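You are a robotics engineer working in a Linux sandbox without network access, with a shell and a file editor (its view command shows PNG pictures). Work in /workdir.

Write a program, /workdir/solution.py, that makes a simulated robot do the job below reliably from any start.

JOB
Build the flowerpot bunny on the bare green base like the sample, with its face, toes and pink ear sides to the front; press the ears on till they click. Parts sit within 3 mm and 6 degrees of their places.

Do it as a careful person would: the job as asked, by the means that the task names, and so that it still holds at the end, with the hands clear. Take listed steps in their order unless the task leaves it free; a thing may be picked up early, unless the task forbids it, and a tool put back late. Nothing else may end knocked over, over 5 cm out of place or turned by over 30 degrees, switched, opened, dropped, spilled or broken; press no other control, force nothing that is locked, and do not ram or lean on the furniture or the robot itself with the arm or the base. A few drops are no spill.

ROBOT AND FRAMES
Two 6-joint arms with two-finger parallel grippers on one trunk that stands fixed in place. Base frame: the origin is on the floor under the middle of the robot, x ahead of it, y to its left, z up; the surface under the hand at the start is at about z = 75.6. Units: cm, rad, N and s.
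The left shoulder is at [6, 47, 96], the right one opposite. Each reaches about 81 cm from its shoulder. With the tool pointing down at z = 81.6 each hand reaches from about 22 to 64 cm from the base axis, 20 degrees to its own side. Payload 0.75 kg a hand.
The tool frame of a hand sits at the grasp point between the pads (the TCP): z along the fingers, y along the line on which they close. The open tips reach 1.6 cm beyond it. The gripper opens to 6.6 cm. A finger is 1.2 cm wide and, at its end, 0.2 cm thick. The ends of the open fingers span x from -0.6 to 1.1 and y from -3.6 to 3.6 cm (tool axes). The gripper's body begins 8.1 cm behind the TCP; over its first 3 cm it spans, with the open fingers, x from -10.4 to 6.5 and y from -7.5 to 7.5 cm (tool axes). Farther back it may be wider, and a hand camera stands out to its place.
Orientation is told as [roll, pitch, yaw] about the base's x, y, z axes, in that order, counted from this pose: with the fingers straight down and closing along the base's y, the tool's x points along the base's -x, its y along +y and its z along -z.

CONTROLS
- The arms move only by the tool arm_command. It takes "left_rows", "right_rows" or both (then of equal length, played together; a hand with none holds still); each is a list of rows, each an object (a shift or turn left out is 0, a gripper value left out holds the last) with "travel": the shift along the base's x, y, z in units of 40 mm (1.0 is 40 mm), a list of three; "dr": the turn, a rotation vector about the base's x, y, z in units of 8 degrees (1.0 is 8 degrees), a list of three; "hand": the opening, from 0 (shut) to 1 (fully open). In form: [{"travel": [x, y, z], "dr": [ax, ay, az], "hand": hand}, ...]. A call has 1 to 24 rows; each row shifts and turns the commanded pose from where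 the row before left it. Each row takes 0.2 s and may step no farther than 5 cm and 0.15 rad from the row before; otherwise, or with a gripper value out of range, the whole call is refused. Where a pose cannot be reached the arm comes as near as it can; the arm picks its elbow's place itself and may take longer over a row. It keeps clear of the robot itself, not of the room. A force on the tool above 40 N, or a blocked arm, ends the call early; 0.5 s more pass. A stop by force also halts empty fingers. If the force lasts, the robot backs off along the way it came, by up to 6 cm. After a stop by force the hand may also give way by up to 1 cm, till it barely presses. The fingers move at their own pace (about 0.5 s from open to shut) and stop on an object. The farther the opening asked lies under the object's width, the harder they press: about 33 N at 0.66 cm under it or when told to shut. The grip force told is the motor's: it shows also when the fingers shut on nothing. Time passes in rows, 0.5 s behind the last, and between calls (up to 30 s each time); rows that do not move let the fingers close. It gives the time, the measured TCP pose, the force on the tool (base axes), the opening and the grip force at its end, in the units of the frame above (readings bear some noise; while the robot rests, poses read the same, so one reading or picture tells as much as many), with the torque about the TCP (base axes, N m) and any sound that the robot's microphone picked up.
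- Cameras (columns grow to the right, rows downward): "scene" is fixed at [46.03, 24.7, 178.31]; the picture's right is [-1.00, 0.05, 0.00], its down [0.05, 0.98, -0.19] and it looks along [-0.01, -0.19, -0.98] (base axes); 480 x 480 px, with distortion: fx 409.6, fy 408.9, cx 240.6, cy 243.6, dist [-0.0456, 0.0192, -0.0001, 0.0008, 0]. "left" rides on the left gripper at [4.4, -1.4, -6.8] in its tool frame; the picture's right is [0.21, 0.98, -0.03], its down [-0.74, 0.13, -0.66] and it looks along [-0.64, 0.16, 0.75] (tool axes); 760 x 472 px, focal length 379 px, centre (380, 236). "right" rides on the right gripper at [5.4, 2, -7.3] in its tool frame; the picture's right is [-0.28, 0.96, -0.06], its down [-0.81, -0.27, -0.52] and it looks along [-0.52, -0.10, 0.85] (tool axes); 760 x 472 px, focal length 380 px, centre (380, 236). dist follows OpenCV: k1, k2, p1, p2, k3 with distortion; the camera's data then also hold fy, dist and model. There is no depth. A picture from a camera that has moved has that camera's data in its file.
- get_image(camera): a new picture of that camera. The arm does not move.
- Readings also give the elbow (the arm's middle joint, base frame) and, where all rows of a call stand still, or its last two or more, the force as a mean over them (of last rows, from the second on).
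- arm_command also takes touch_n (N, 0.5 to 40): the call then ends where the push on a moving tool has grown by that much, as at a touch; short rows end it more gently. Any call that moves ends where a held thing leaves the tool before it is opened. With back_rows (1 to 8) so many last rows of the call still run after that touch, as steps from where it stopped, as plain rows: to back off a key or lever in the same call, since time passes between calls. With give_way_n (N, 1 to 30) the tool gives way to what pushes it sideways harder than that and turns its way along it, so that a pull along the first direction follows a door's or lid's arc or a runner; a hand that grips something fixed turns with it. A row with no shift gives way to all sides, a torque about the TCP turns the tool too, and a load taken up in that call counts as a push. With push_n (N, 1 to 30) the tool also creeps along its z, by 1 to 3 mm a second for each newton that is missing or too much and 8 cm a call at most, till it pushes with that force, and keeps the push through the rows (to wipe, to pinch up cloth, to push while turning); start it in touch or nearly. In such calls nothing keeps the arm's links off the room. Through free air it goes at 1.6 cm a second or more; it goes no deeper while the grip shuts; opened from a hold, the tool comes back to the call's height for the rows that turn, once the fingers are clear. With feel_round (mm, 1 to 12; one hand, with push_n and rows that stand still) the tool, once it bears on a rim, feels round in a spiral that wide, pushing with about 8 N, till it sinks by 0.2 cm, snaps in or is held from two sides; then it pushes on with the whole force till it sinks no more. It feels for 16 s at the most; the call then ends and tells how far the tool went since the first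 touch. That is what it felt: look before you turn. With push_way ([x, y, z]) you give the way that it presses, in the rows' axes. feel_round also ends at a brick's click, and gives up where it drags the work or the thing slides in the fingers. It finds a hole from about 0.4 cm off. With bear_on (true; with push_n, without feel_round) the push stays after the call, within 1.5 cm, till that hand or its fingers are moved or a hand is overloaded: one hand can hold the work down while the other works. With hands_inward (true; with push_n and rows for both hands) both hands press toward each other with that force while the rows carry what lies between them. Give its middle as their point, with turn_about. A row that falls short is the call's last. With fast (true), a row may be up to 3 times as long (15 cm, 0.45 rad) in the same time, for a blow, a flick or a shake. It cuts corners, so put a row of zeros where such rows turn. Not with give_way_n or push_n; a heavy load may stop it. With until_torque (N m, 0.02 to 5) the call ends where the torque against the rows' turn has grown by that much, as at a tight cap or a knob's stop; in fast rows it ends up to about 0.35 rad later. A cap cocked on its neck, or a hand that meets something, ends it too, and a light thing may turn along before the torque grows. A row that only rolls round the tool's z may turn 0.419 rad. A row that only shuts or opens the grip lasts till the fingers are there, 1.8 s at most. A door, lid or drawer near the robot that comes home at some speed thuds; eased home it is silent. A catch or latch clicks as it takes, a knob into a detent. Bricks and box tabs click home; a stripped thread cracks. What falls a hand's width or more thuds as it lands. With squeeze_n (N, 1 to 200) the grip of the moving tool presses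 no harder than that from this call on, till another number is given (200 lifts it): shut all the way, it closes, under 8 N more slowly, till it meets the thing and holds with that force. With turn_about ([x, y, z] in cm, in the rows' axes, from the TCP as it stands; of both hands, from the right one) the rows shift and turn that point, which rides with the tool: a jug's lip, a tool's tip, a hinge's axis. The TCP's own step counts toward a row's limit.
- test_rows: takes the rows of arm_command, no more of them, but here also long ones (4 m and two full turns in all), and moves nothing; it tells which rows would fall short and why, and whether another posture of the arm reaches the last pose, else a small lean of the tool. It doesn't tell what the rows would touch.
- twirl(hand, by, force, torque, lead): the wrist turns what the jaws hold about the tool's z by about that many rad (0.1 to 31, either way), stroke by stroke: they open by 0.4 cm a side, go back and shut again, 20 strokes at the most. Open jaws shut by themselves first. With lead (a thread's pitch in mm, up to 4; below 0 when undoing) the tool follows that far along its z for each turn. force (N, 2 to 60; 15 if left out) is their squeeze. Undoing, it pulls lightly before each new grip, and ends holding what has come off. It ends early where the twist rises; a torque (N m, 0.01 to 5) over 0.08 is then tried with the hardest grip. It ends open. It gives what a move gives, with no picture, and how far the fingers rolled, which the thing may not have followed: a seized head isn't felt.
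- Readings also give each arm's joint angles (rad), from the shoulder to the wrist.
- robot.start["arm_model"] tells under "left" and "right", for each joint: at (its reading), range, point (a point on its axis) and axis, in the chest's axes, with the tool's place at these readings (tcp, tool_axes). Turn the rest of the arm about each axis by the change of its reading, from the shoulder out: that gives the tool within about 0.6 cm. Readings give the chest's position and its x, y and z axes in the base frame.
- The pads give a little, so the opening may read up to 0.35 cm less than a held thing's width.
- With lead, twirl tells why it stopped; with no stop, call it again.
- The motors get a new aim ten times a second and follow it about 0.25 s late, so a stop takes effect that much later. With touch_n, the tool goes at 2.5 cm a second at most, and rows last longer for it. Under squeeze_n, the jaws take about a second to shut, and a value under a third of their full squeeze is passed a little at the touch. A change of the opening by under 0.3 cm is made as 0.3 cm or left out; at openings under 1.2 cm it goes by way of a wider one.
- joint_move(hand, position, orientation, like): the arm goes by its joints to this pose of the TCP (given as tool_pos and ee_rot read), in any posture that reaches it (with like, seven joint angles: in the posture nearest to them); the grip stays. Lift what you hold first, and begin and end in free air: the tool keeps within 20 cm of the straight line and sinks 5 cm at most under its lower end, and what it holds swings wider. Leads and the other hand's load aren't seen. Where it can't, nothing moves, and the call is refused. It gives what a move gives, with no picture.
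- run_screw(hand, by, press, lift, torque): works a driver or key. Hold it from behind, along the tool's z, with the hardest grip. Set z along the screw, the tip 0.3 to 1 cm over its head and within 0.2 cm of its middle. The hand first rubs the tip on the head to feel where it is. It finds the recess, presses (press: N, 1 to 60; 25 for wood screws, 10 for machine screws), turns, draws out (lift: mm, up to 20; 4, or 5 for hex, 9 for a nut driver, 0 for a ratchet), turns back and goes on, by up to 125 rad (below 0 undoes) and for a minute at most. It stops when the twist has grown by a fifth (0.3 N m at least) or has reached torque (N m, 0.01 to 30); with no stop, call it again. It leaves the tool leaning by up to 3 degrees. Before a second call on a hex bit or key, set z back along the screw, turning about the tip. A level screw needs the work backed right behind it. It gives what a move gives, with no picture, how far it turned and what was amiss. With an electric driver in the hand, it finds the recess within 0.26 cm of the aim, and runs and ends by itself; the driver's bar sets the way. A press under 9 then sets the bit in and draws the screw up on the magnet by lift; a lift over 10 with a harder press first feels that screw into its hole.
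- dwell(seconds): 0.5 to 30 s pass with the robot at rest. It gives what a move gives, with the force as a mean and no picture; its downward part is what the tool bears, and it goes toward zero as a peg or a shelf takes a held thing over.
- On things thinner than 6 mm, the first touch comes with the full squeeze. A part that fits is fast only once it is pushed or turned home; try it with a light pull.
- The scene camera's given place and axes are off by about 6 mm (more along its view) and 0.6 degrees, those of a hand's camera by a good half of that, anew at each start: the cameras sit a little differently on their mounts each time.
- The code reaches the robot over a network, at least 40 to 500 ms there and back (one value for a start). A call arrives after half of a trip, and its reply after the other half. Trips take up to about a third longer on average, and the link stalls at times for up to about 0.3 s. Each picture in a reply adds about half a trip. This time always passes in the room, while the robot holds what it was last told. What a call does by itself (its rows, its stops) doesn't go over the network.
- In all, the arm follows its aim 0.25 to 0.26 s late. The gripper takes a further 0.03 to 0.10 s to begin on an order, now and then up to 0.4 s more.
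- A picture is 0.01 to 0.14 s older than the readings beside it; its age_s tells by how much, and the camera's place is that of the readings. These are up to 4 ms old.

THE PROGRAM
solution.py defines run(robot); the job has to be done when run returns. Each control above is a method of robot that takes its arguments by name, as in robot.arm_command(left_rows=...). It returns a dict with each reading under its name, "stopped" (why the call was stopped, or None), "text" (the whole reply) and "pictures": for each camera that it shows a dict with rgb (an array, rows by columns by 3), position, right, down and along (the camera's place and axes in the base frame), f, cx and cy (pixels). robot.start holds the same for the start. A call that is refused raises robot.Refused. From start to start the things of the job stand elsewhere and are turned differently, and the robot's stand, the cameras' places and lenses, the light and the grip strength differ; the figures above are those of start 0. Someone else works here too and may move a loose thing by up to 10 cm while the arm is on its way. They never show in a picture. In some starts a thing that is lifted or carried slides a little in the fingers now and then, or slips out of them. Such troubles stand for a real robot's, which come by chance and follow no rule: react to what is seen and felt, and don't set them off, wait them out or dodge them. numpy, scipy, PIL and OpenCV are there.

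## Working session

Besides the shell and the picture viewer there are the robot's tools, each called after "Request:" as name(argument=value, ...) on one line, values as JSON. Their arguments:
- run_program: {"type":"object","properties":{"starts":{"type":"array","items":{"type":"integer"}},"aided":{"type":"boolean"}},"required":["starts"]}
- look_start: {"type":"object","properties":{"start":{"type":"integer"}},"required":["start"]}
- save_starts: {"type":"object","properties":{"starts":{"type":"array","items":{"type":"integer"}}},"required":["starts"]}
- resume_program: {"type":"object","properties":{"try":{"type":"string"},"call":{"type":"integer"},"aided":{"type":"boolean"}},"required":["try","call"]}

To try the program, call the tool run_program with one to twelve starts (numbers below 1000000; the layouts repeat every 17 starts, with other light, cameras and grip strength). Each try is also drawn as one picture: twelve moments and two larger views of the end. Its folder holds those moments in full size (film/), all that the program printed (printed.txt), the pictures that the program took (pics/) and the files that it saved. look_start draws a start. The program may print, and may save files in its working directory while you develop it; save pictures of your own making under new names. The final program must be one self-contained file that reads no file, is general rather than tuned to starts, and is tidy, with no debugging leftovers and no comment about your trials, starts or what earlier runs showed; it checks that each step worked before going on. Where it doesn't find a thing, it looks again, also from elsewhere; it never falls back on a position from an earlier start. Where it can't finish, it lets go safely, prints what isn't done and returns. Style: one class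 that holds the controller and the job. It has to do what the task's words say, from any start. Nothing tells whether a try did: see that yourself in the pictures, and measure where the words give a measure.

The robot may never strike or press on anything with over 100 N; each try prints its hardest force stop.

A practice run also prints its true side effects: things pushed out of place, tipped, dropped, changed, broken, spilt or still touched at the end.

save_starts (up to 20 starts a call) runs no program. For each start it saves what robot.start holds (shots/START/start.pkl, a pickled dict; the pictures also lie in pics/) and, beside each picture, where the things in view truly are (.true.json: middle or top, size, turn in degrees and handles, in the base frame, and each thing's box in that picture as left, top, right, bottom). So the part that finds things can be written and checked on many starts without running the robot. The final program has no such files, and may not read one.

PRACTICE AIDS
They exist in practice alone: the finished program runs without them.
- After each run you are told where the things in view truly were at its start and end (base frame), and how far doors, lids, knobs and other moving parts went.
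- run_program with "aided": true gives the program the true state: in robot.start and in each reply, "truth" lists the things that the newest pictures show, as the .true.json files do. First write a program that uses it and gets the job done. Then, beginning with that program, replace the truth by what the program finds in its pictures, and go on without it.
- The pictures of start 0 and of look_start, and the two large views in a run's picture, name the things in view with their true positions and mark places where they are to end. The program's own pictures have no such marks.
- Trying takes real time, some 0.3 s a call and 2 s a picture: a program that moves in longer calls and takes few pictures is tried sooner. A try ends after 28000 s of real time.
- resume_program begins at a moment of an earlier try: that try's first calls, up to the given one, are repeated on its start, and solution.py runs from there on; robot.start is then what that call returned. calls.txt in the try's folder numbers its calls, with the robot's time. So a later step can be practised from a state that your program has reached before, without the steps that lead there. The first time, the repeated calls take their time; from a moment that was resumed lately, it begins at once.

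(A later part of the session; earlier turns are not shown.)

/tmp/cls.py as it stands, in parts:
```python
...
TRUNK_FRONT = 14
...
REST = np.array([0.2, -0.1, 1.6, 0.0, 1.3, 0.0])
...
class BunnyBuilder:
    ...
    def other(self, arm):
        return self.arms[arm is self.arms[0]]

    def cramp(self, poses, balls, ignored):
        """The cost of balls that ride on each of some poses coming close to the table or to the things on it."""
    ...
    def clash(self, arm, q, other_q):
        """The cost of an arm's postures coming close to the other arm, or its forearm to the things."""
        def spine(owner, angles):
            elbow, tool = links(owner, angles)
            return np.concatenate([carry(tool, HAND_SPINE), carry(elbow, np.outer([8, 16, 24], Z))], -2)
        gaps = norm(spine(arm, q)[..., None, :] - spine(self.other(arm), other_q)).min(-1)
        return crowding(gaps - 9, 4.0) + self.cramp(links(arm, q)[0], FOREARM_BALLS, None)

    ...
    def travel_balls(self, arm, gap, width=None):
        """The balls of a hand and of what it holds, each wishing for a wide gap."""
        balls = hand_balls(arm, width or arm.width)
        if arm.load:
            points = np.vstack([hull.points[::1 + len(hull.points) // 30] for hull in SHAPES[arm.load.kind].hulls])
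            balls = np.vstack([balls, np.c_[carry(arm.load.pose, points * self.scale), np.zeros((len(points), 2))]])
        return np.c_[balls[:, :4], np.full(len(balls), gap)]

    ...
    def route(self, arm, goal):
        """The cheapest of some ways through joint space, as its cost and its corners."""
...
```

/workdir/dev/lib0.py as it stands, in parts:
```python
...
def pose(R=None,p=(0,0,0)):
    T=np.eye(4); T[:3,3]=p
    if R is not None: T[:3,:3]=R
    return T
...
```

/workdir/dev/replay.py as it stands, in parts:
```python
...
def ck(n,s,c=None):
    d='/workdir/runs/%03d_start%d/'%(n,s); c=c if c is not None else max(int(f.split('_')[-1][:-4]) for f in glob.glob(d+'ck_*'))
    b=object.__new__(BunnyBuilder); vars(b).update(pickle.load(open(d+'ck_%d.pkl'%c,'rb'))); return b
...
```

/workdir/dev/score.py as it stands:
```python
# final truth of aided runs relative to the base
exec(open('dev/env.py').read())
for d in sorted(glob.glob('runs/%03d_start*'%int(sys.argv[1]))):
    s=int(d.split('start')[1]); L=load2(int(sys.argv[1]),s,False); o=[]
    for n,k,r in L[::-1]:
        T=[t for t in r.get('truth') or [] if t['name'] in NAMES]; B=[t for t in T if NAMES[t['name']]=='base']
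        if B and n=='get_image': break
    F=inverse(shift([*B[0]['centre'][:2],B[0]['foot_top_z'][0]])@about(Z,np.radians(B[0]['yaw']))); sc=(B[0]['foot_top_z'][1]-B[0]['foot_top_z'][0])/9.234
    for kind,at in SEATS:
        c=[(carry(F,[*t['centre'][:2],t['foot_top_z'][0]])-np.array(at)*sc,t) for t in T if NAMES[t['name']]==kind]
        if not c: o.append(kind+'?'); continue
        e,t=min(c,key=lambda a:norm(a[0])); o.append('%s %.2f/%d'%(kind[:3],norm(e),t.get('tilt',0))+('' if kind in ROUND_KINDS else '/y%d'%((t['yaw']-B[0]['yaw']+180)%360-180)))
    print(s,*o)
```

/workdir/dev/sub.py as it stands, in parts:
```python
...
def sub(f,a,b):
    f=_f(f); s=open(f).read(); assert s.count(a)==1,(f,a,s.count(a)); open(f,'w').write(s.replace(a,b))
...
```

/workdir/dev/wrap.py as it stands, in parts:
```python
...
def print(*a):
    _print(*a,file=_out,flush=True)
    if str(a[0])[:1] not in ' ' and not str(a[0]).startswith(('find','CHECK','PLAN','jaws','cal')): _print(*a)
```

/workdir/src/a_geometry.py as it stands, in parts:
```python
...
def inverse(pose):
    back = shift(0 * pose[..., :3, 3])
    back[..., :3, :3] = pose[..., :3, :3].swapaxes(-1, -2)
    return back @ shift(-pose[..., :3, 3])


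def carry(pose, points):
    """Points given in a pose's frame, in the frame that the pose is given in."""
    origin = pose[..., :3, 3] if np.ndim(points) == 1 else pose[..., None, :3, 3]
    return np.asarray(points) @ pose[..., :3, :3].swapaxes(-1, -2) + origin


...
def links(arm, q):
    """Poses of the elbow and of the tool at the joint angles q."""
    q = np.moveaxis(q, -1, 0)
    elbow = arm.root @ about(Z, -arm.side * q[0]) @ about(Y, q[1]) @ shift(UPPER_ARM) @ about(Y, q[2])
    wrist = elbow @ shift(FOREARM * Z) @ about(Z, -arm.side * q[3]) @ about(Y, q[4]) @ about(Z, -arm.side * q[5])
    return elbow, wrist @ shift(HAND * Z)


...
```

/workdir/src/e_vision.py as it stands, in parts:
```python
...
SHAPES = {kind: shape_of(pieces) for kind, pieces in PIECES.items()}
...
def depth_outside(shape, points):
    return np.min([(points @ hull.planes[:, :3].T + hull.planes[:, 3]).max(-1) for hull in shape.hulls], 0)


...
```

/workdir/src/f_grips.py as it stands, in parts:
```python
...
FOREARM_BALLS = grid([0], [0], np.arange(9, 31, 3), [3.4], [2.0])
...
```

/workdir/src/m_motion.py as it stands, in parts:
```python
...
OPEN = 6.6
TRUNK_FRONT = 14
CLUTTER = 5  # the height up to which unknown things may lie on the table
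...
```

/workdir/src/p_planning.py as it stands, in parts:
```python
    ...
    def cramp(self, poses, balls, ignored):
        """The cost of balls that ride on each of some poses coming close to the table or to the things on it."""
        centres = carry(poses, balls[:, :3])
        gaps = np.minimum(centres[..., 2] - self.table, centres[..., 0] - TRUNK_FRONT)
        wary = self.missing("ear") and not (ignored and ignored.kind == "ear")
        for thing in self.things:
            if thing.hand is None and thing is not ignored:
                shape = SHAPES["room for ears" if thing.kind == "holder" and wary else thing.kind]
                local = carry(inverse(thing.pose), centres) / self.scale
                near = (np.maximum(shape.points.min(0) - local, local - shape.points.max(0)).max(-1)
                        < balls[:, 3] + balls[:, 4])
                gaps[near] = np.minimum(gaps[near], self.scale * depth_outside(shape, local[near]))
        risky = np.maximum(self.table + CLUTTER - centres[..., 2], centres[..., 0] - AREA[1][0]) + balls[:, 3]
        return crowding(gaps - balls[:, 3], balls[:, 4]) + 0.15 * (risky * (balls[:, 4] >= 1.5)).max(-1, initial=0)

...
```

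```bash
cd /workdir; cat dev/replay.py dev/wrap.py dev/mk.py dev/sub.py; python3 dev/score.py 025
```

```text
_LC={}
def fits(n,s): return pickle.load(open(glob.glob('/workdir/runs/%03d_start%d/fits.pkl'%(n,s))[0],'rb'))
def pic_of(n,s,call):
    if (n,s) not in _LC:
        d=glob.glob('/workdir/runs/%03d_start%s'%(n,s))[0]; L=load2(n,s,False)
        fs=sorted([f for f in glob.glob(d+'/pics/*.png') if not os.path.basename(f).startswith('000_')],key=lambda f:int(os.path.basename(f).split('_')[0]))
        I=[i for i,x in enumerate(L) if i and x[2]['pictures']]; _LC[n,s]=L,dict(zip(I[::-1],fs[::-1]))
    L,F=_LC[n,s]; p=dict(list(L[call][2]['pictures'].values())[0]); p['rgb']=cv2.imread(F[call])[...,::-1]; return p,L[call][2].get('truth')
def restore(n,s,entry,before=True):
    st,thing,vs,moves,a,bef=pickle.loads(entry[2]); b=object.__new__(BunnyBuilder); vars(b).update(st); V=[]
    for w in vs:
        p,tr=pic_of(n,s,w.call); v=b.view_of(w.arm,p); v.stances=w.stances; v.truth=tr; V.append(b.register(v))
    if before:
        for t,p in bef: t.pose=p
    return b,thing,V,moves,a
def draw(b,thing,V,L,r=4.5,n=300,label='',dots=True):
    for l in L: l.good=l.met>.3
    o=[]
    for i,v in enumerate(V):
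        c=b.middle_of(thing); im=overlay(v,[l for l in L if l.view==i and dots],c,r,n)
        up=np.diff(project(v,np.array([c,c+Z])),axis=0)[0]; k=int(np.round(np.arctan2(up[0],up[1])/(np.pi/2)))
        o.append(cv2.putText(np.ascontiguousarray(np.rot90(im,-k)),label+' %.2f'%support(L,thing,i),(3,13),0,.45,(255,255,0),1,cv2.LINE_AA))
    return o
if __name__=='__main__' and sys.argv[0].endswith('see.py'):
    ims=[]
    for n,s,calls in eval(sys.argv[1]):
        for e in fits(n,s):
            if e[0] in calls:
                b,t,V,moves,a=restore(n,s,e); L=b.fit(V,moves,*a,slack=.12*(len(V)==2)); ims+=draw(b,t,V,L,float(os.environ.get('R',4.5)),int(os.environ.get('N',300)),'%d:%d'%(s,e[0]),not os.environ.get('RAW'))
    mont(ims,int(os.environ.get('C',4)))

def ck(n,s,c=None):
    d='/workdir/runs/%03d_start%d/'%(n,s); c=c if c is not None else max(int(f.split('_')[-1][:-4]) for f in glob.glob(d+'ck_*'))
    b=object.__new__(BunnyBuilder); vars(b).update(pickle.load(open(d+'ck_%d.pkl'%c,'rb'))); return b
def survey_of(n,s,a=0,z=None,c=None):
    L=load2(n,s,False); C=sorted(int(f.split('_')[-1][:-4]) for f in glob.glob('/workdir/runs/%03d_start%d/ck_*'%(n,s))); z=z or C[1]
    b=ck(n,s,z if c is None else c); V=[]; b.take_in(L[0][2])
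    for i in range(1,z+1-C[0]):
        if L[i][0]!='get_image': b.take_in(L[i][2])
        elif i>a-C[0]:
            p,tr=pic_of(n,s,i); v=b.view_of(b.arms[L[i][1]['camera']=='right'],p); v.truth=tr; V.append(v)
    return b,V
def looks(b,V,p,L=(),r=5,n=250,k=6):
    return [overlay(v,[l for l in L if l.view==i],p,r,n) for i,v in enumerate(b.best_views(V,np.array(p),k))]


# ---- dev wrapper
import pickle as _pk, time as _tm, traceback as _tb
np.set_printoptions(suppress=True, linewidth=200, legacy='1.25')
class _Log:
    def __init__(s,r): s._r=r; s.start=r.start; s.Refused=r.Refused; s.log=[('start',{},r.start)]; s.base=0
    def __getattr__(s,n):
        def f(**kw):
            r=getattr(s._r,n)(**kw); c={k:v for k,v in r.items() if k!='pictures'}
            c['pictures']={k:{a:b for a,b in p.items() if a!='rgb'} for k,p in (r.get('pictures') or {}).items()}
            s.log.append((n,kw,c))
            for k,v in r.items():
                if 'sound' in k or 'hear' in k: print('  SOUND',k,v)
            return r
        return f
_fits=[]
def _n(b): return b.robot.base+len(b.robot.log)-1
def _state(b): return _pk.dumps({k:v for k,v in vars(b).items() if k not in('robot','chart','reply','views','total')})
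_fit=BunnyBuilder.fit; _snap=BunnyBuilder.snap
def _snap2(b,arm):
    v=_snap(b,arm); v.call=len(b.robot.log)-1; return v
def _fit2(b,views,moves,*a,**k):
    b._before={id(t):t.pose for g,_,_ in moves for t in g}; _fit2.last=(views,moves,a); return _fit(b,views,moves,*a,**k)
def _show(b,tag,lines,thing):
    views,moves,a=_fit2.last; d=step_between(b._before[id(thing)],thing.pose)
    print(' ',_n(b),tag,thing.kind,'support',[round(support(lines,thing,i),2) for i in range(len(views))],'all %.2f'%support(lines),'moved',d[:3].round(2),np.degrees(d[3:]).round(1))
    st={k:v for k,v in vars(b).items() if k not in('robot','chart','reply','views','total','bare')}
    _fits.append((_n(b),tag,_pk.dumps((st,thing,[Record(call=v.call,arm=v.arm,stances=v.stances) for v in views],moves,a,[(t,b._before[id(t)]) for g,_,_ in moves for t in g]))))
def _checkpoint(b):
    print('CHECKPOINT',_n(b),'t',b.reply.get('time')); open('ck_%d.pkl'%_n(b),'wb').write(_state(b))
BunnyBuilder.fit=_fit2; BunnyBuilder.show=_show; BunnyBuilder.checkpoint=_checkpoint; BunnyBuilder.snap=_snap2
def run(robot):
    r=_Log(robot); t=_tm.time()
    try:
        if r.start['time']>0:
            import base64,zlib
            R=min(_RESUME,key=lambda e:abs(e[2]-r.start['time']))
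            b=object.__new__(BunnyBuilder); vars(b).update(_pk.loads(zlib.decompress(base64.b64decode(R[1])))); b.robot=r; r.base=R[0]
            for x in b.things: x.goal=getattr(x,'goal',x.seat)
            b.take_in(r.start)
        else: b=BunnyBuilder(r)
        b.work()
    except (Exception,SystemExit): print(_tb.format_exc()[-700:])
    finally: _pk.dump(r.log,open('log.pkl','wb')); _pk.dump(_fits,open('fits.pkl','wb')); print('wall %.0f cpu %.0f'%(_tm.time()-t,_tm.process_time()))
_out=open('out.txt','w'); _print=print
def print(*a):
    _print(*a,file=_out,flush=True)
    if str(a[0])[:1] not in ' ' and not str(a[0]).startswith(('find','CHECK','PLAN','jaws','cal')): _print(*a)
# python3 dev/mk.py [run start call]... : builds the logging version into solution.py
import sys,glob,base64,zlib,os,re
s=''.join(open(f).read() for f in sorted(glob.glob('/workdir/src/*.py')))+open('/workdir/dev/wrap.py').read()
r=[]; A=list(map(int,sys.argv[1:]))
for n,st,c in zip(A[::3],A[1::3],A[2::3]):
    d='/workdir/runs/%03d_start%d/'%(n,st); t=None
    import pickle
    L=pickle.load(open(d+'log.pkl','rb')); c0=min(int(f.split('_')[-1][:-4]) for f in glob.glob(d+'ck_*'))
    t=[x[2]['time'] for x in L[:c-c0+1] if 'time' in x[2]][-1]
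    r.append((c,base64.b64encode(zlib.compress(open(d+'ck_%d.pkl'%c,'rb').read())).decode(),t))
s+='_RESUME=%r\n'%(r,)
if os.environ.get('EXTRA'): s+=open(os.environ['EXTRA']).read()
compile(s,'s','exec'); open('/workdir/solution.py','w').write(s)
import glob as _g
def _f(f): return f if '/' in f else _g.glob('/workdir/src/'+f+'*')[0]
def sub(f,a,b):
    f=_f(f); s=open(f).read(); assert s.count(a)==1,(f,a,s.count(a)); open(f,'w').write(s.replace(a,b))
def between(f,a,b,new):
    f=_f(f); s=open(f).read(); i=s.index(a); j=s.index(b,i) if b else len(s); open(f,'w').write(s[:i]+new+s[j:])
128 paw 0.12/0/y1 paw 0.09/0/y-1 car 0.11/0 pot 0.08/0 ruf 0.05/0 hea 0.03/0/y1 ear 0.08/0/y0 ear 0.03/0/y0
129 paw 0.10/0/y0 paw 0.16/0/y0 car 0.10/0 pot 0.12/0 ruf 0.09/0 hea 0.06/0/y2 ear 0.08/0/y0 ear 0.12/0/y3
130 paw 9.31/0/y62 paw 8.60/0/y62 car 16.15/84 pot 12.28/0 ruf 35.55/0 hea 22.15/0/y174 ear 16.88/0/y23 ear 18.44/0/y23
131 paw 0.03/0/y0 paw 0.06/0/y0 car 0.16/0 pot 0.07/0 ruf 0.08/0 hea 0.07/0/y0 ear 0.06/0/y2 ear 0.10/0/y-5
132 paw 11.41/0/y100 paw 8.42/0/y100 car 10.79/84 pot 19.59/0 ruf 29.54/0 hea 20.57/0/y52 ear 16.29/0/y155 ear 16.90/0/y155
133 paw 0.03/0/y0 paw 0.06/0/y0 car 0.28/7 pot 0.07/0 ruf 0.15/0 hea 0.11/0/y12 ear 0.24/0/y11 ear 0.28/0/y10
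134 paw 0.13/0/y0 paw 0.12/0/y0 car 0.10/0 pot 0.08/0 ruf 0.04/0 hea 0.06/0/y1 ear 0.04/0/y2 ear 0.07/0/y0
135 paw 0.08/0/y0 paw 0.08/0/y0 car 0.24/6 pot 0.10/0 ruf 0.14/0 hea 0.09/0/y-1 ear 0.16/0/y3 ear 0.17/0/y2
136 paw 0.06/0/y0 paw 0.10/0/y0 car 0.10/0 pot 0.16/0 ruf 0.14/0 hea 0.12/0/y0 ear 0.10/0/y0 ear 0.12/0/y-1
143 paw 0.14/0/y-1 paw 0.10/0/y0 car 0.09/0 pot 0.12/0 ruf 0.11/0 hea 0.07/0/y-2 ear 0.10/0/y-2 ear 0.04/0/y1
```

```bash
cd /workdir; cat dev/env.py; cat > /tmp/a.py <<'E'
exec(open('/workdir/dev/env.py').read()); exec(open('/workdir/dev/replay.py').read())
for n,s,c in [(25,130,64),(25,132,None)]:
    b=ck(n,s,c)
    for arm in b.arms:
        balls=b.travel_balls(arm,2.5)
        print(s,arm.name,arm.q.round(2),arm.tool[:3,3].round(1),b.cramp(arm.tool[None],balls,None),b.clash(arm,arm.q[None],b.other(arm).q))
        for t in b.things:
            sh=SHAPES['room for ears' if t.kind=='holder' else t.kind]
            d=depth_outside(sh,carry(inverse(t.pose),carry(arm.tool,balls[:,:3]))/b.scale)-balls[:,3]
            if d.min()<3: print('  ',t.kind,d.min().round(2),balls[d.argmin()].round(1),t.pose[:3,3].round(1))
E
OMP_NUM_THREADS=1 python3 /tmp/a.py; grep -n -B4 -A3 "no free way" runs/025_start13[1345]/out.txt | cut -c1-170; grep -n "room for" -A3 src/d_models.py
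```

```text
import sys,time; sys.path.insert(0,'/workdir/dev')
from u import *
for f in sorted(glob.glob('/workdir/src/[a-l]*.py')): exec(compile(open(f).read(),f,'exec'))
open('/tmp/cls.py','w').write(''.join(open(f).read() for f in sorted(glob.glob('/workdir/src/[m-z]*.py'))))
exec(compile(open('/tmp/cls.py').read(),'/tmp/cls.py','exec'))
np.set_printoptions(precision=3,suppress=True,linewidth=250)
RUNS=[(14,4),(14,13)]+[(15,s) for s in (102,103,104,105,107,108,109,110,111,112,113,114)]
def overlay(v,lines,centre,r,n=300,label=''):
    u=project(v,np.array(centre)[None])[0]; s=n/2/(r*v.focal/max(1,carry(inverse(v.camera),np.array(centre))[2]))
    im=cv2.warpAffine(v.rgb,np.array([[-s,0,n/2+s*u[0]],[0,-s,n/2+s*u[1]]]),(n,n),flags=cv2.INTER_CUBIC)
    for l in lines:
        for k,p in enumerate(l.pixels):
            g=getattr(l,'good',None)
            cv2.circle(im,tuple(np.round((n/2-s*(p-u))*8).astype(int).tolist()),8,(0,255,255) if g is None or g[k] else (255,0,255),-1,cv2.LINE_AA,3)
    return cv2.putText(im,label,(3,13),0,.45,(255,255,0),1,cv2.LINE_AA)
130 left [ 0.93  0.69  1.12  0.07  0.81 -0.29] [42.6 -4.  91. ] [0.] [0.]
130 right [ 0.19 -0.1   1.59  0.01  1.32 -0.02] [ 44.5 -39.6 109.7] [0.] [1.357]
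132 left [ 0.2  -0.1   1.6  -0.01  1.3   0.01] [ 44.6  39.1 110.1] [0.] [1.941]
132 right [ 0.57  0.54  1.09  0.16  1.21 -2.59] [ 51.8 -14.   98.3] [0.] [0.]
runs/025_start131/out.txt-64-Setback: the paw is not where it was
runs/025_start131/out.txt-65-CHECKPOINT 106 t 232.2
runs/025_start131/out.txt-66-  travel left cost 2.5 2 [ 0.2 -0.1  1.6  0.   1.3  0. ]
runs/025_start131/out.txt-67-  travel right cost 117.6 2 [ 0.2 -0.1  1.6  0.   1.3  0. ]
runs/025_start131/out.txt:68:Setback: the right arm has no free way
runs/025_start131/out.txt-69-CHECKPOINT 113 t 244.3
runs/025_start131/out.txt-70-  travel left cost 1.4 2 [ 0.2 -0.1  1.6  0.   1.3  0. ]
runs/025_start131/out.txt-71-  travel right cost 3.7 2 [ 0.2 -0.1  1.6  0.   1.3  0. ]
--
runs/025_start133/out.txt-387-  width 0.85 0.9383387616965287
runs/025_start133/out.txt-388-  444 held ear support [0.37] all 0.37 moved [-0.04 -0.    0.05] [-0.7 -0.1 -0.5]
runs/025_start133/out.txt-389-  viewpoint 0.48 dist 22 dip 62 front 0.65
runs/025_start133/out.txt-390-  travel left cost 112.5 2 [ 0.2 -0.1  1.6  0.   1.3  0. ]
runs/025_start133/out.txt:391:Setback: the left arm has no free way
runs/025_start133/out.txt-392-CHECKPOINT 444 t 675.0
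runs/025_start133/out.txt-393-  travel right cost 1.7 2 [ 0.2 -0.1  1.6  0.   1.3  0. ]
runs/025_start133/out.txt-394-  travel right cost 1.1 2 [ 0.27  0.11  1.39 -0.26  1.46 -1.06]
--
runs/025_start134/out.txt-143-  201 held carrot support [0.7] all 0.70 moved [ 0.   -0.04  0.01] [ 0.5  0.7 -0.6]
runs/025_start134/out.txt-144-  viewpoint 2.03 dist 24 dip 56 front 0.00
runs/025_start134/out.txt-145-  travel left cost 3.8 2 [ 0.2 -0.1  1.6  0.   1.3  0. ]
runs/025_start134/out.txt-146-  travel right cost 238.5 2 [ 0.5   0.73  1.13  0.46  1.4  -1.11]
runs/025_start134/out.txt:147:Setback: the right arm has no free way
runs/025_start134/out.txt-148-CHECKPOINT 202 t 368.7
runs/025_start134/out.txt-149-  travel right cost 1.5 2 [ 0.2 -0.1  1.6  0.   1.3  0. ]
runs/025_start134/out.txt-150-  travel right cost 1.1 2 [ 0.27  0.1   1.41 -0.31  1.5  -1.19]
--
runs/025_start134/out.txt-434-  front 0.0 0.0
runs/025_start134/out.txt-435-CHECKPOINT 502 t 826.2
runs/025_start134/out.txt-436-PLAN 7 ear left 0.32
runs/025_start134/out.txt-437-  travel right cost 376.4 2 [ 0.2 -0.1  1.6  0.   1.3  0. ]
runs/025_start134/out.txt:438:Setback: the right arm has no free way
runs/025_start134/out.txt-439-CHECKPOINT 502 t 826.2
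runs/025_start134/out.txt-440-  travel left cost 1.8 2 [ 0.2 -0.1  1.6  0.   1.3  0. ]
runs/025_start134/out.txt-441-  travel right cost 111.7 2 [ 0.2 -0.1  1.6  0.   1.3  0. ]
runs/025_start134/out.txt:442:Setback: the right arm has no free way
runs/025_start134/out.txt-443-CHECKPOINT 506 t 832.7
runs/025_start134/out.txt-444-  travel left cost 1.8 2 [ 0.2 -0.1  1.6  0.   1.3  0. ]
runs/025_start134/out.txt-445-  travel right cost 4.1 2 [ 0.2 -0.1  1.6  0.   1.3  0. ]
--
runs/025_start135/out.txt-39-  80 held paw support [0.56] all 0.56 moved [ 0.   -0.    0.05] [0.2 0.6 0.2]
runs/025_start135/out.txt-40-  viewpoint 2.92 dist 26 dip 60 front 0.00
runs/025_start135/out.txt-41-  travel left cost 3.4 2 [ 0.2 -0.1  1.6  0.   1.3  0. ]
runs/025_start135/out.txt-42-  travel right cost 254.6 5 [0.86 0.39 1.8  0.52 0.47 0.28]
runs/025_start135/out.txt:43:Setback: the right arm has no free way
runs/025_start135/out.txt-44-CHECKPOINT 81 t 214.6
runs/025_start135/out.txt-45-  travel right cost 1.5 2 [ 0.2 -0.1  1.6  0.   1.3  0. ]
runs/025_start135/out.txt-46-  travel right cost 1.4 2 [ 0.29  0.08  1.39 -0.29  1.47 -1.1 ]
74:    "room for ears": [(FOLIAGE, loft([(0, 6.8, 2.5), (7.2, 6.8, 2.5)], section=SQUARE))],
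75-    "plinth": [(WOOD, loft([(0, 5.70), (2.05, 5.70)], section=SQUARE))],
76-}
77-FLOOR, DOWEL = 1.46, np.array([0, 1.145, 0])
```

```bash
cd /workdir; cat > /tmp/e.py <<'E'
exec(open('/workdir/dev/sub.py').read())
sub('p_','centres[..., 0] - TRUNK_FRONT)','(centres[..., ::2] - TRUNK).max(-1))')
sub('m_','TRUNK_FRONT = 14','TRUNK = 14, 105  # its front and its top')
E
python3 /tmp/e.py; cat >> /tmp/a.py <<'E'
    for arm in b.arms: print(b.route(arm,REST)[0], carry(links(arm,REST)[0],FOREARM_BALLS[:,:3]).round(1)[[0,-1]])
E
OMP_NUM_THREADS=1 python3 /tmp/a.py; grep -n -A100 "PLAN 2 carrot" runs/025_start133/out.txt | cut -c1-190 | head -150
```

```text
130 left [ 0.93  0.69  1.12  0.07  0.81 -0.29] [42.6 -4.  91. ] [0.] [0.]
130 right [ 0.19 -0.1   1.59  0.01  1.32 -0.02] [ 44.5 -39.6 109.7] [0.] [0.]
1.48 [[ 17.3  44.6 127.3]
 [ 37.8  40.4 129. ]]
0.04 [[ 17.5 -44.7 127. ]
 [ 38.  -40.6 128.6]]
132 left [ 0.2  -0.1   1.6  -0.01  1.3   0.01] [ 44.6  39.1 110.1] [0.] [0.]
132 right [ 0.57  0.54  1.09  0.16  1.21 -2.59] [ 51.8 -14.   98.3] [0.] [0.]
0.04 [[ 17.4  44.4 127.2]
 [ 37.9  40.2 128.8]]
0.84 [[ 17.1 -44.5 127.1]
 [ 37.6 -40.3 128.8]]
93:PLAN 2 carrot right 1.21
94-  travel right cost 1.0 4 [ 0.98  0.61  1.65 -0.43  1.34 -0.62]
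95-  144 confirm carrot support [0.79] all 0.79 moved [0.05 0.01 0.05] [-0.3 -0.1  0.2]
96-  front 0 0
97-  creep 2 0.05
98-  148 confirm carrot support [0.8] all 0.80 moved [-0.   -0.01  0.06] [-0.2 -0.  -0. ]
99-  front 0 0
100-  creep 2 0.12
101-  at [-0.06 -0.15 -0.02]
102-  width 1.41 1.5299001549399924
103-  154 held carrot support [0.72] all 0.72 moved [-0.02 -0.05 -0.02] [ 0.5  0.2 -0.5]
104-  viewpoint 2.13 dist 21 dip 56 front 0.00
105-  travel left cost 0.7 4 [0.59 0.98 0.99 1.04 0.73 2.79]
106-  156 confirm base support [0.73] all 0.69 moved [-0.02 -0.04 -0.03] [ 0.1 -0.1 -0.2]
107-  front 0 0
108-  travel right cost 1.0 4 [ 1.05  0.69  1.54 -1.19  0.78  1.89]
109-  158 held carrot support [0.63] all 0.63 moved [-0.03 -0.    0.04] [-0.  0. -0.]
110-  creep 1 0.06
111-  161 held carrot support [0.62, 0.73] all 0.69 moved [-0. -0.  0.] [ 0.   0.1 -0. ]
112-  161 sight carrot support [0.58, 0.7] all 0.67 moved [ 0.   -0.   -0.01] [-0.2 -0.4 -0.2]
113-  offset [-0.04  0.03  2.63] [-0.14  0.07  2.62] [ 0.2 -0.6 -0.5]
114-  front 0 0
115-  creep 2 0.08
116-  165 held carrot support [0.59, 0.67] all 0.65 moved [-0.01  0.    0.01] [-0.   0.3  0. ]
117-  165 sight carrot support [0.54, 0.67] all 0.64 moved [-0.   -0.01  0.01] [-0.1  0.  -0.2]
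118-  offset [-0.07 -0.01  1.49] [-0.07 -0.05  1.48] [-0.2  0.5  0.2]
119-  creep 1 0.03
120-  down [-0.08 -0.14 -0.67] [6.1, 7.7, -5.1]
121-  home [ 0.27  0.09 -0.04] [4.1, 7.1, -2.9]
122-  173 seated carrot support [0.28, 0.05] all 0.63 moved [-0.   -0.03 -0.04] [0.9 0.7 0.1]
123-  sits carrot 0.57 [-0.14  0.06  0.03 -0.02  0.13] twist -177.0
124-Setback: the carrot does not sit in its place
125-CHECKPOINT 173 t 285.0
126-  travel left cost 3.8 2 [ 0.2 -0.1  1.6  0.   1.3  0. ]
127-  travel right cost 4.4 2 [ 0.2 -0.1  1.6  0.   1.3  0. ]
128-  travel left cost 2.0 2 [ 0.29  0.09  1.38 -0.3   1.52 -1.15]
129-  travel left cost 0.2 2 [ 0.35  0.29  1.18 -0.3   1.81 -0.44]
130-  travel left cost 0.7 2 [ 0.53  0.3   1.3  -0.14  1.13 -2.42]
131-  travel left cost 0.4 2 [ 0.97  0.52  1.09 -0.9   1.57 -2.23]
132-  travel left cost 0.5 2 [ 0.87  0.51  1.02 -0.01  0.91 -1.99]
133-  travel left cost 0.9 2 [0.78 0.28 1.31 0.68 1.34 0.63]
134-  travel left cost 0.1 2 [0.83 0.42 1.1  0.44 1.55 1.01]
135-  travel left cost 0.3 2 [0.8  0.29 1.31 0.61 0.86 1.6 ]
136-  travel left cost 0.9 2 [0.44 0.08 1.39 0.19 1.92 0.61]
137-  travel left cost 4.0 2 [ 0.2 -0.1  1.6  0.   1.3  0. ]
138-  travel right cost 1.7 2 [ 0.34  0.09  1.39 -0.32  1.53 -1.03]
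139-  travel right cost 0.2 2 [ 0.33  0.3   1.2  -0.3   1.78 -0.44]
140-  travel right cost 0.7 2 [ 0.52  0.3   1.29 -0.14  1.14 -2.58]
141-  travel right cost 0.4 2 [ 0.96  0.5   1.12 -0.89  1.6  -2.31]
142-  travel right cost 0.6 2 [ 0.89  0.51  1.01  0.05  0.9  -1.86]
143-  travel right cost 0.9 2 [0.8  0.3  1.3  0.7  1.35 0.7 ]
144-  travel right cost 0.2 2 [0.79 0.39 1.09 0.44 1.61 0.95]
145-  travel right cost 0.3 2 [0.82 0.32 1.31 0.6  0.93 1.5 ]
146-  travel right cost 0.9 2 [0.37 0.11 1.41 0.2  1.85 0.65]
147-  travel right cost 2.9 2 [ 0.2 -0.1  1.6  0.   1.3  0. ]
148-  review base 0.77/0.74 [ 0.01 -0.02  0.    0.    0.   -0.01]
149-  review sample 0.53/0.53 [ 0.02 -0.01  0.02 -0.   -0.   -0.  ]
150-  review holder 0.76/0.71 [ 0.02 -0.02 -0.02 -0.   -0.   -0.  ]
151-  review head 0.69/0.72 [-0.   -0.   -0.01 -0.    0.   -0.  ]
152-  review pot 0.60/0.56 [ 0.01 -0.    0.04  0.   -0.01 -0.  ]
153-  review ruff 0.62/0.62 [ 0.01 -0.    0.02  0.   -0.   -0.  ]
154-  review ear 0.58/0.57 [-0.   -0.05 -0.04 -0.01 -0.    0.03]
155-  review ear 0.53/0.47 [-0.01 -0.04  0.   -0.    0.    0.03]
156-  sits carrot 0.64 [-0.13  0.08 -0.04 -0.01  0.14] twist -178.8
157-  sits paw 0.56 [ 0.06 -0.    0.02 -0.   -0.01] twist -0.7
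158-  sits paw 0.53 [-0.    0.01  0.01 -0.   -0.  ] twist -1.9
159-CHECKPOINT 222 t 364.8
160:PLAN 2 carrot right 0.63
161-  travel right cost 2.1 2 [ 0.91  0.7   1.2  -0.35  1.02 -2.09]
162-  224 confirm carrot support [0.67] all 0.67 moved [-0.03 -0.   -0.  ] [ 0.1 -0.1 -0.1]
163-  front 0 0
164-  creep 1 0.07
165-  227 confirm carrot support [0.7] all 0.70 moved [ 0.    0.02 -0.  ] [ 0.2 -0.1 -0.2]
166-  front 0 0
167-  creep 1 0.1
168-  at [0.04 0.15 0.07]
169-  width 1.41 1.5299001549399924
170-  232 held carrot support [0.56] all 0.56 moved [0.04 0.   0.06] [-0.1  1.2 -0. ]
171-  viewpoint 1.99 dist 30 dip 58 front 0.00
172-  travel left cost 1.9 2 [ 0.4   0.62  1.71  1.33  1.2  -0.45]
173-  234 confirm base support [0.68] all 0.68 moved [ 0.   -0.02  0.01] [-0.2 -0.   0.4]
174-  front 0 0
175-  travel right cost 0.1 2 [ 0.98  0.77  1.19 -0.54  1.06 -1.69]
176-  236 held carrot support [0.51] all 0.51 moved [-0.08 -0.03 -0.03] [ 0.5 -1.2  0.3]
177-  creep 1 0.04
178-  239 held carrot support [0.54, 0.42] all 0.55 moved [ 0.06 -0.01  0.  ] [0.2 0.7 0.1]
179-  239 sight carrot support [0.54, 0.42] all 0.72 moved [ 0.06  0.01 -0.11] [-0.1  0.  -0.1]
180-  offset [ 0.   -0.01  2.49] [ 0.14 -0.01  2.69] [-0.1 -0.6  0.6]
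181-  front 0 0
182-  creep 1 0.11
183-  242 held carrot support [0.52, 0.48] all 0.57 moved [-0.01 -0.    0.03] [-0.  0. -0.]
184-  242 sight carrot support [0.51, 0.45] all 0.72 moved [-0.01 -0.   -0.02] [ 0.  -0.3 -0. ]
185-  offset [0.03 0.03 1.76] [0.02 0.05 1.77] [ 0.1 -0.1 -0. ]
186-  creep 1 0.06
187-  down [-0.01  0.12 -0.81] [-3.7, -6.6, 2.1]
188-  home [0.24 0.16 0.06] [-2.7, -2.5, 5.0]
189-  250 seated carrot support [0.3, 0.07] all 0.67 moved [0.07 0.05 0.07] [-0.7  0.4  0.1]
190-  sits carrot 0.58 [ 0.08  0.09  0.01 -0.01  0.02] twist 164.9
191-CHECKPOINT 250 t 407.4
192-PLAN 3 pot left 3.25
193-  travel left cost 2.1 5 [ 0.72  0.83  1.12 -0.47  0.83 -2.17]
194-  253 confirm pot support [0.43] all 0.43 moved [-0.01  0.04  0.13] [-0.3  1.1  0. ]
195-  front 0 0
196-  creep 1 0.04
197-  256 confirm pot support [0.38] all 0.38 moved [-0.02  0.08  0.06] [1.  0.5 0. ]
198-  front 0 0
199-  creep 2 0.12
200-  at [ 0.09  0.06 -0.14]
201-  width 5.07 4.946677167639309
202-  262 held pot support [0.56] all 0.56 moved [-0.11 -0.01  0.23] [ 0.3  0.8 -0.2]
203-  viewpoint 2.90 dist 18 dip 64 front 0.00
204-  travel right cost 1.3 4 [ 0.37  0.94  0.99  1.27  1.47 -0.72]
205-  265 confirm base support [0.64] all 0.57 moved [-0.    0.08 -0.05] [0.3 0.  0.1]
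206-  front 0 0
207-  travel left cost 2.0 4 [0.77 0.77 0.99 0.31 0.97 2.49]
208-  268 held pot support [0.49] all 0.49 moved [-0.03 -0.01  0.04] [ 0.1 -0.2  0.1]
209-  creep 1 0.13
210-  271 held pot support [0.48, 0.45] all 0.47 moved [ 0.    0.01 -0.  ] [-0.3  0.1 -0.2]
211-  271 sight pot support [0.49, 0.45] all 0.54 moved [-0.01 -0.   -0.01] [-0.1 -0.1  0.1]
212-  offset [-0.01  0.1   9.26] [0.02 0.1  9.31] [ 0.6  0.2 -0.3]
213-  front 0 0
214-  creep 2 0.19
215-  275 held pot support [0.51, 0.45] all 0.49 moved [-0.   -0.01  0.02] [0.1 0.1 0. ]
216-  275 sight pot support [0.5, 0.43] all 0.59 moved [ 0.01 -0.01  0.  ] [ 0.2 -0.  -0.4]
217-  offset [-0.01  0.15  3.56] [-0.02  0.09  3.49] [ 0.6 -0.4  0.1]
218-  creep 4 0.12
219-  down [ 0.05 -0.11 -0.77] [-9.3, 7.3, 1.8]
220-  home [ 0.07 -0.15  0.04] [2.5, -1.8, 7.2]
221-  286 seated pot support [0.54, 0.34] all 0.57 moved [ 0.07 -0.12  0.02] [ 0.6 -0.6 -0.2]
222-  sits pot 0.56 [ 0.03 -0.12 -0.01 -0.   -0.01] twist 105.0
223-CHECKPOINT 286 t 464.2
224-PLAN 4 ruff left 0.36
225-  travel left cost 1.4 4 [ 0.23  0.78  1.3   0.6   1.05 -1.68]
226-  289 confirm ruff support [0.68] all 0.68 moved [0.04 0.06 0.01] [ 0.1 -0.1  0.1]
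227-  front 0 0
228-  creep 1 0.14
229-  292 confirm ruff support [0.6] all 0.60 moved [ 0.02 -0.02 -0.03] [-0.3  0.2 -0. ]
230-  front 0 0
231-  creep 4 0.18
232-  at [ 0.01 -0.01  0.02]
233-  width 4.7 4.8140858208778425
234-  300 held ruff support [0.64] all 0.64 moved [ 0.02 -0.01 -0.  ] [0.6 0.2 0.3]
235-  viewpoint 2.68 dist 21 dip 64 front 0.00
236-  travel right cost 1.7 4 [0.5  0.49 2.11 2.3  1.09 1.48]
237-  303 confirm base support [0.59] all 0.55 moved [-0.04 -0.28  0.1 ] [-0.4  0.1  0.8]
238-  front 0 0
239-  travel left cost 1.3 2 [ 0.88  0.74  1.08 -0.09  0.8   0.19]
240-  305 held ruff support [0.6] all 0.60 moved [ 0.01 -0.   -0.  ] [-0.   0.1  0.1]
241-  creep 1 0.11
242-  308 held ruff support [0.59, 0.54] all 0.59 moved [ 0.   -0.   -0.01] [-0.   0.1 -0. ]
```

```bash
cd /workdir; cat dev/score.py; sed -n 30,101p src/d_models.py
```

```text
# final truth of aided runs relative to the base
exec(open('dev/env.py').read())
for d in sorted(glob.glob('runs/%03d_start*'%int(sys.argv[1]))):
    s=int(d.split('start')[1]); L=load2(int(sys.argv[1]),s,False); o=[]
    for n,k,r in L[::-1]:
        T=[t for t in r.get('truth') or [] if t['name'] in NAMES]; B=[t for t in T if NAMES[t['name']]=='base']
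        if B and n=='get_image': break
    F=inverse(shift([*B[0]['centre'][:2],B[0]['foot_top_z'][0]])@about(Z,np.radians(B[0]['yaw']))); sc=(B[0]['foot_top_z'][1]-B[0]['foot_top_z'][0])/9.234
    for kind,at in SEATS:
        c=[(carry(F,[*t['centre'][:2],t['foot_top_z'][0]])-np.array(at)*sc,t) for t in T if NAMES[t['name']]==kind]
        if not c: o.append(kind+'?'); continue
        e,t=min(c,key=lambda a:norm(a[0])); o.append('%s %.2f/%d'%(kind[:3],norm(e),t.get('tilt',0))+('' if kind in ROUND_KINDS else '/y%d'%((t['yaw']-B[0]['yaw']+180)%360-180)))
    print(s,*o)
def plate(outline, front, back):
    """Corner points of an upright plate whose outline is given as (height, half width)."""
    return np.array([(side * half, y, z) for z, half in outline for side in (-1, 1) for y in (front, back)])


def mirrored(colour, points):
    return [(colour, points), (colour, points * [-1, 1, 1])]


def oval(power):
    return np.sign(ROUND) * abs(ROUND) ** power


def on_face(swing, rise, depth=2.485):
    return shift(1.9 * Z) @ about(Z, swing) @ about(X, -rise) @ shift(-depth * Y)


PIECES = {
    "base": [(GREEN, loft([(0, 5.49), (1.45 - 1 / 20, 5.49), (1.45, 5.49 - 1 / 20)])),
             (WOOD, loft([(1.45, 0.371), (9.07, 0.371), (9.234, 0.23)], (0, 1.145, 0))),
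             *mirrored(WOOD, loft([(1.45, 0.255, 0.745), (2.00, 0.255, 0.745), (2.17, 0.21, 0.69)],
                                  (1.523, -3.425, 0), SQUARE)),
             ((35, 50, 25), spot(0.40, (4.20, -0.74, 1.45)))],
    "paw": [(WHITE, loft([(0, 1.11, 1.62), (1.03, 1.11, 1.62), (1.28, 1.03, 1.50), (1.406, 0.89, 1.33)],
                         section=oval(0.85))),
            (PINK, spot(0.492, (0, 0.294, 1.406))), (PINK, spot(0.195, (0, -0.852, 1.406))),
            *mirrored(PINK, spot(0.195, (0.479, -0.611, 1.406)))],
    "pot": [(WHITE, loft([(0, 2.76), (1.08, 2.76)])), (WHITE, loft([(1.08, 2.60), (4.951, 1.90)])),
            (HOLE, spot(0.42, (0, 0, 4.951)))],
    "ruff": [(BLUE, np.r_[loft([(0.157, 2.384), (0.728, 2.384)], section=circle(84)), loft([(0, 1.75), (0.87, 1.75)])]),
             (HOLE, spot(0.50, (0, 0, 0.87)))],
    "head": [(WHITE, loft([(z, np.sqrt(2.478 ** 2 - (z - 1.897) ** 2)) for z in np.linspace(0, 3.80, 16)])),
             *mirrored(WOOD, loft([(3.80, 0.185), (4.46, 0.185), (4.565, 0.11)], (1.00, 0, 0))),
             *mirrored(DARK, bead((0.21, 0.05, 0.24), on_face(0.379, 0.245))),
             *mirrored(PINK, bead((0.36, 0.05, 0.264), on_face(0.659, -0.115))),
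             (PINK, bead((0.34, 0.194, 0.19), on_face(0, -0.033)))],
    "ear": [(WHITE, plate([(0, 0.50), (1, 0.675), (2, 0.80), (3, 0.865), (4, 0.785), (4.55, 0.664), (5.19, 0.42),
                           (5.56, 0.06)], -0.459, 0.459)),
            (PINK, plate([(1.06, 0.30), (2, 0.43), (3, 0.50), (4, 0.426), (4.60, 0.25), (4.83, 0.09)],
                         -0.459 - 1 / 50, -0.459))],
    "carrot": [(ORANGE, loft([(0, 0.255), (0.20, 0.36), (2, 0.36)])),
               (ORANGE, loft([(0.55, 1 / 4), (2.46, 0.645), (3.58, 0.755), (4.34, 0.735), (4.63, 0.455)])),
               (FOLIAGE, loft([(4.63, 0.25), (5.7, 0.7), (6.09, 0.55)], section=circle(8)))],
    "holder": [(PINE, loft([(0, 6.20, 1.91), (1.53, 6.20, 1.91)], section=SQUARE))],
    "room for ears": [(FOLIAGE, loft([(0, 6.8, 2.5), (7.2, 6.8, 2.5)], section=SQUARE))],
    "plinth": [(WOOD, loft([(0, 5.70), (2.05, 5.70)], section=SQUARE))],
}
FLOOR, DOWEL = 1.46, np.array([0, 1.145, 0])
SEATS = [("paw", (1.523, -3.425, FLOOR)), ("paw", (-1.523, -3.425, FLOOR)), ("carrot", (4.2, -0.74, 0.46)),
         ("pot", DOWEL + FLOOR * Z), ("ruff", DOWEL + 6.41 * Z), ("head", DOWEL + 7.26 * Z),
         ("ear", DOWEL + (1, 0, 11.08)), ("ear", DOWEL + (-1, 0, 11.08))]
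PIECES["sample"] = PIECES["plinth"] + [(colour, points + at + 2.15 * Z) for kind, at in [("base", 0), *SEATS]
                                       for colour, points in PIECES[kind][:2]]
FINGER = np.array([(-0.18, 0.01, 1.66), (0.81, 0.01, 1.66), (-0.18, 0.2, 1.66), (0.81, 0.2, 1.66),
                   (-2.557, 0.657, -5), (1.857, 0.657, -5), (-2.67, 2.55, -5), (2.14, 3.142, -5)])
PIECES["jaws"] = [(DARK, (FINGER + 3.3 * Y) * [1, side, 1]) for side in (1, -1)]
# The paint that tells front from back: its colour, the way it faces, spots that bear it and plain spots beside them.
MARKS = {"head": (DARK, -Y, on_face([0.38, -0.38], 0.245)[:, :3, 3], on_face([0.1, -0.1], 0.3)[:, :3, 3]),
         "ear": (PINK, -Y, grid([0], [-0.48], [1.6, 4.2]), grid([0], [-0.48], [0.5, 5.15])),
         "paw": (PINK, Z, grid([0.479, -0.479], [-0.611], [1.42]), grid([0.45, -0.45], [0.95], [1.42]))}

# The ways in which a thing can lie, as turns from upright: the usual way, two that suit a bare table, and others.
RESTS = {"base": [0 * X], "sample": [0 * X], "holder": [0 * X], "ruff": [0 * X], "carrot": [1.48 * X],
         "paw": [0 * X, np.pi / 2 * Y, np.pi * Y], "pot": [0 * X, 1.79 * X, np.pi * X],
         "ear": [0 * X, np.pi / 2 * X, -np.pi / 2 * X, 1.25 * X, 1.9 * X, np.pi / 2 * Y],
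         "head": [0 * X, 1.3 * X, -1.3 * X, 0.9 * X, 1.75 * X, 2.2 * X, 2.665 * X]}
# How many turns about its own axis leave a thing's outline much the same.
LOOKALIKES = {"base": 24, "sample": 12, "holder": 1, "ruff": 3, "carrot": 1, "paw": 2, "pot": 1, "ear": 2, "head": 16}

# The turns, in degrees, under which a thing that lies in its usual way is looked for.
YAWS = {"base": [0], "sample": range(0, 360, 30), "holder": range(0, 180, 10), "ruff": [0], "pot": [0], "head": [0],
        "carrot": range(0, 360, 15), "paw": range(0, 180, 45), "ear": range(0, 180, 15)}
```

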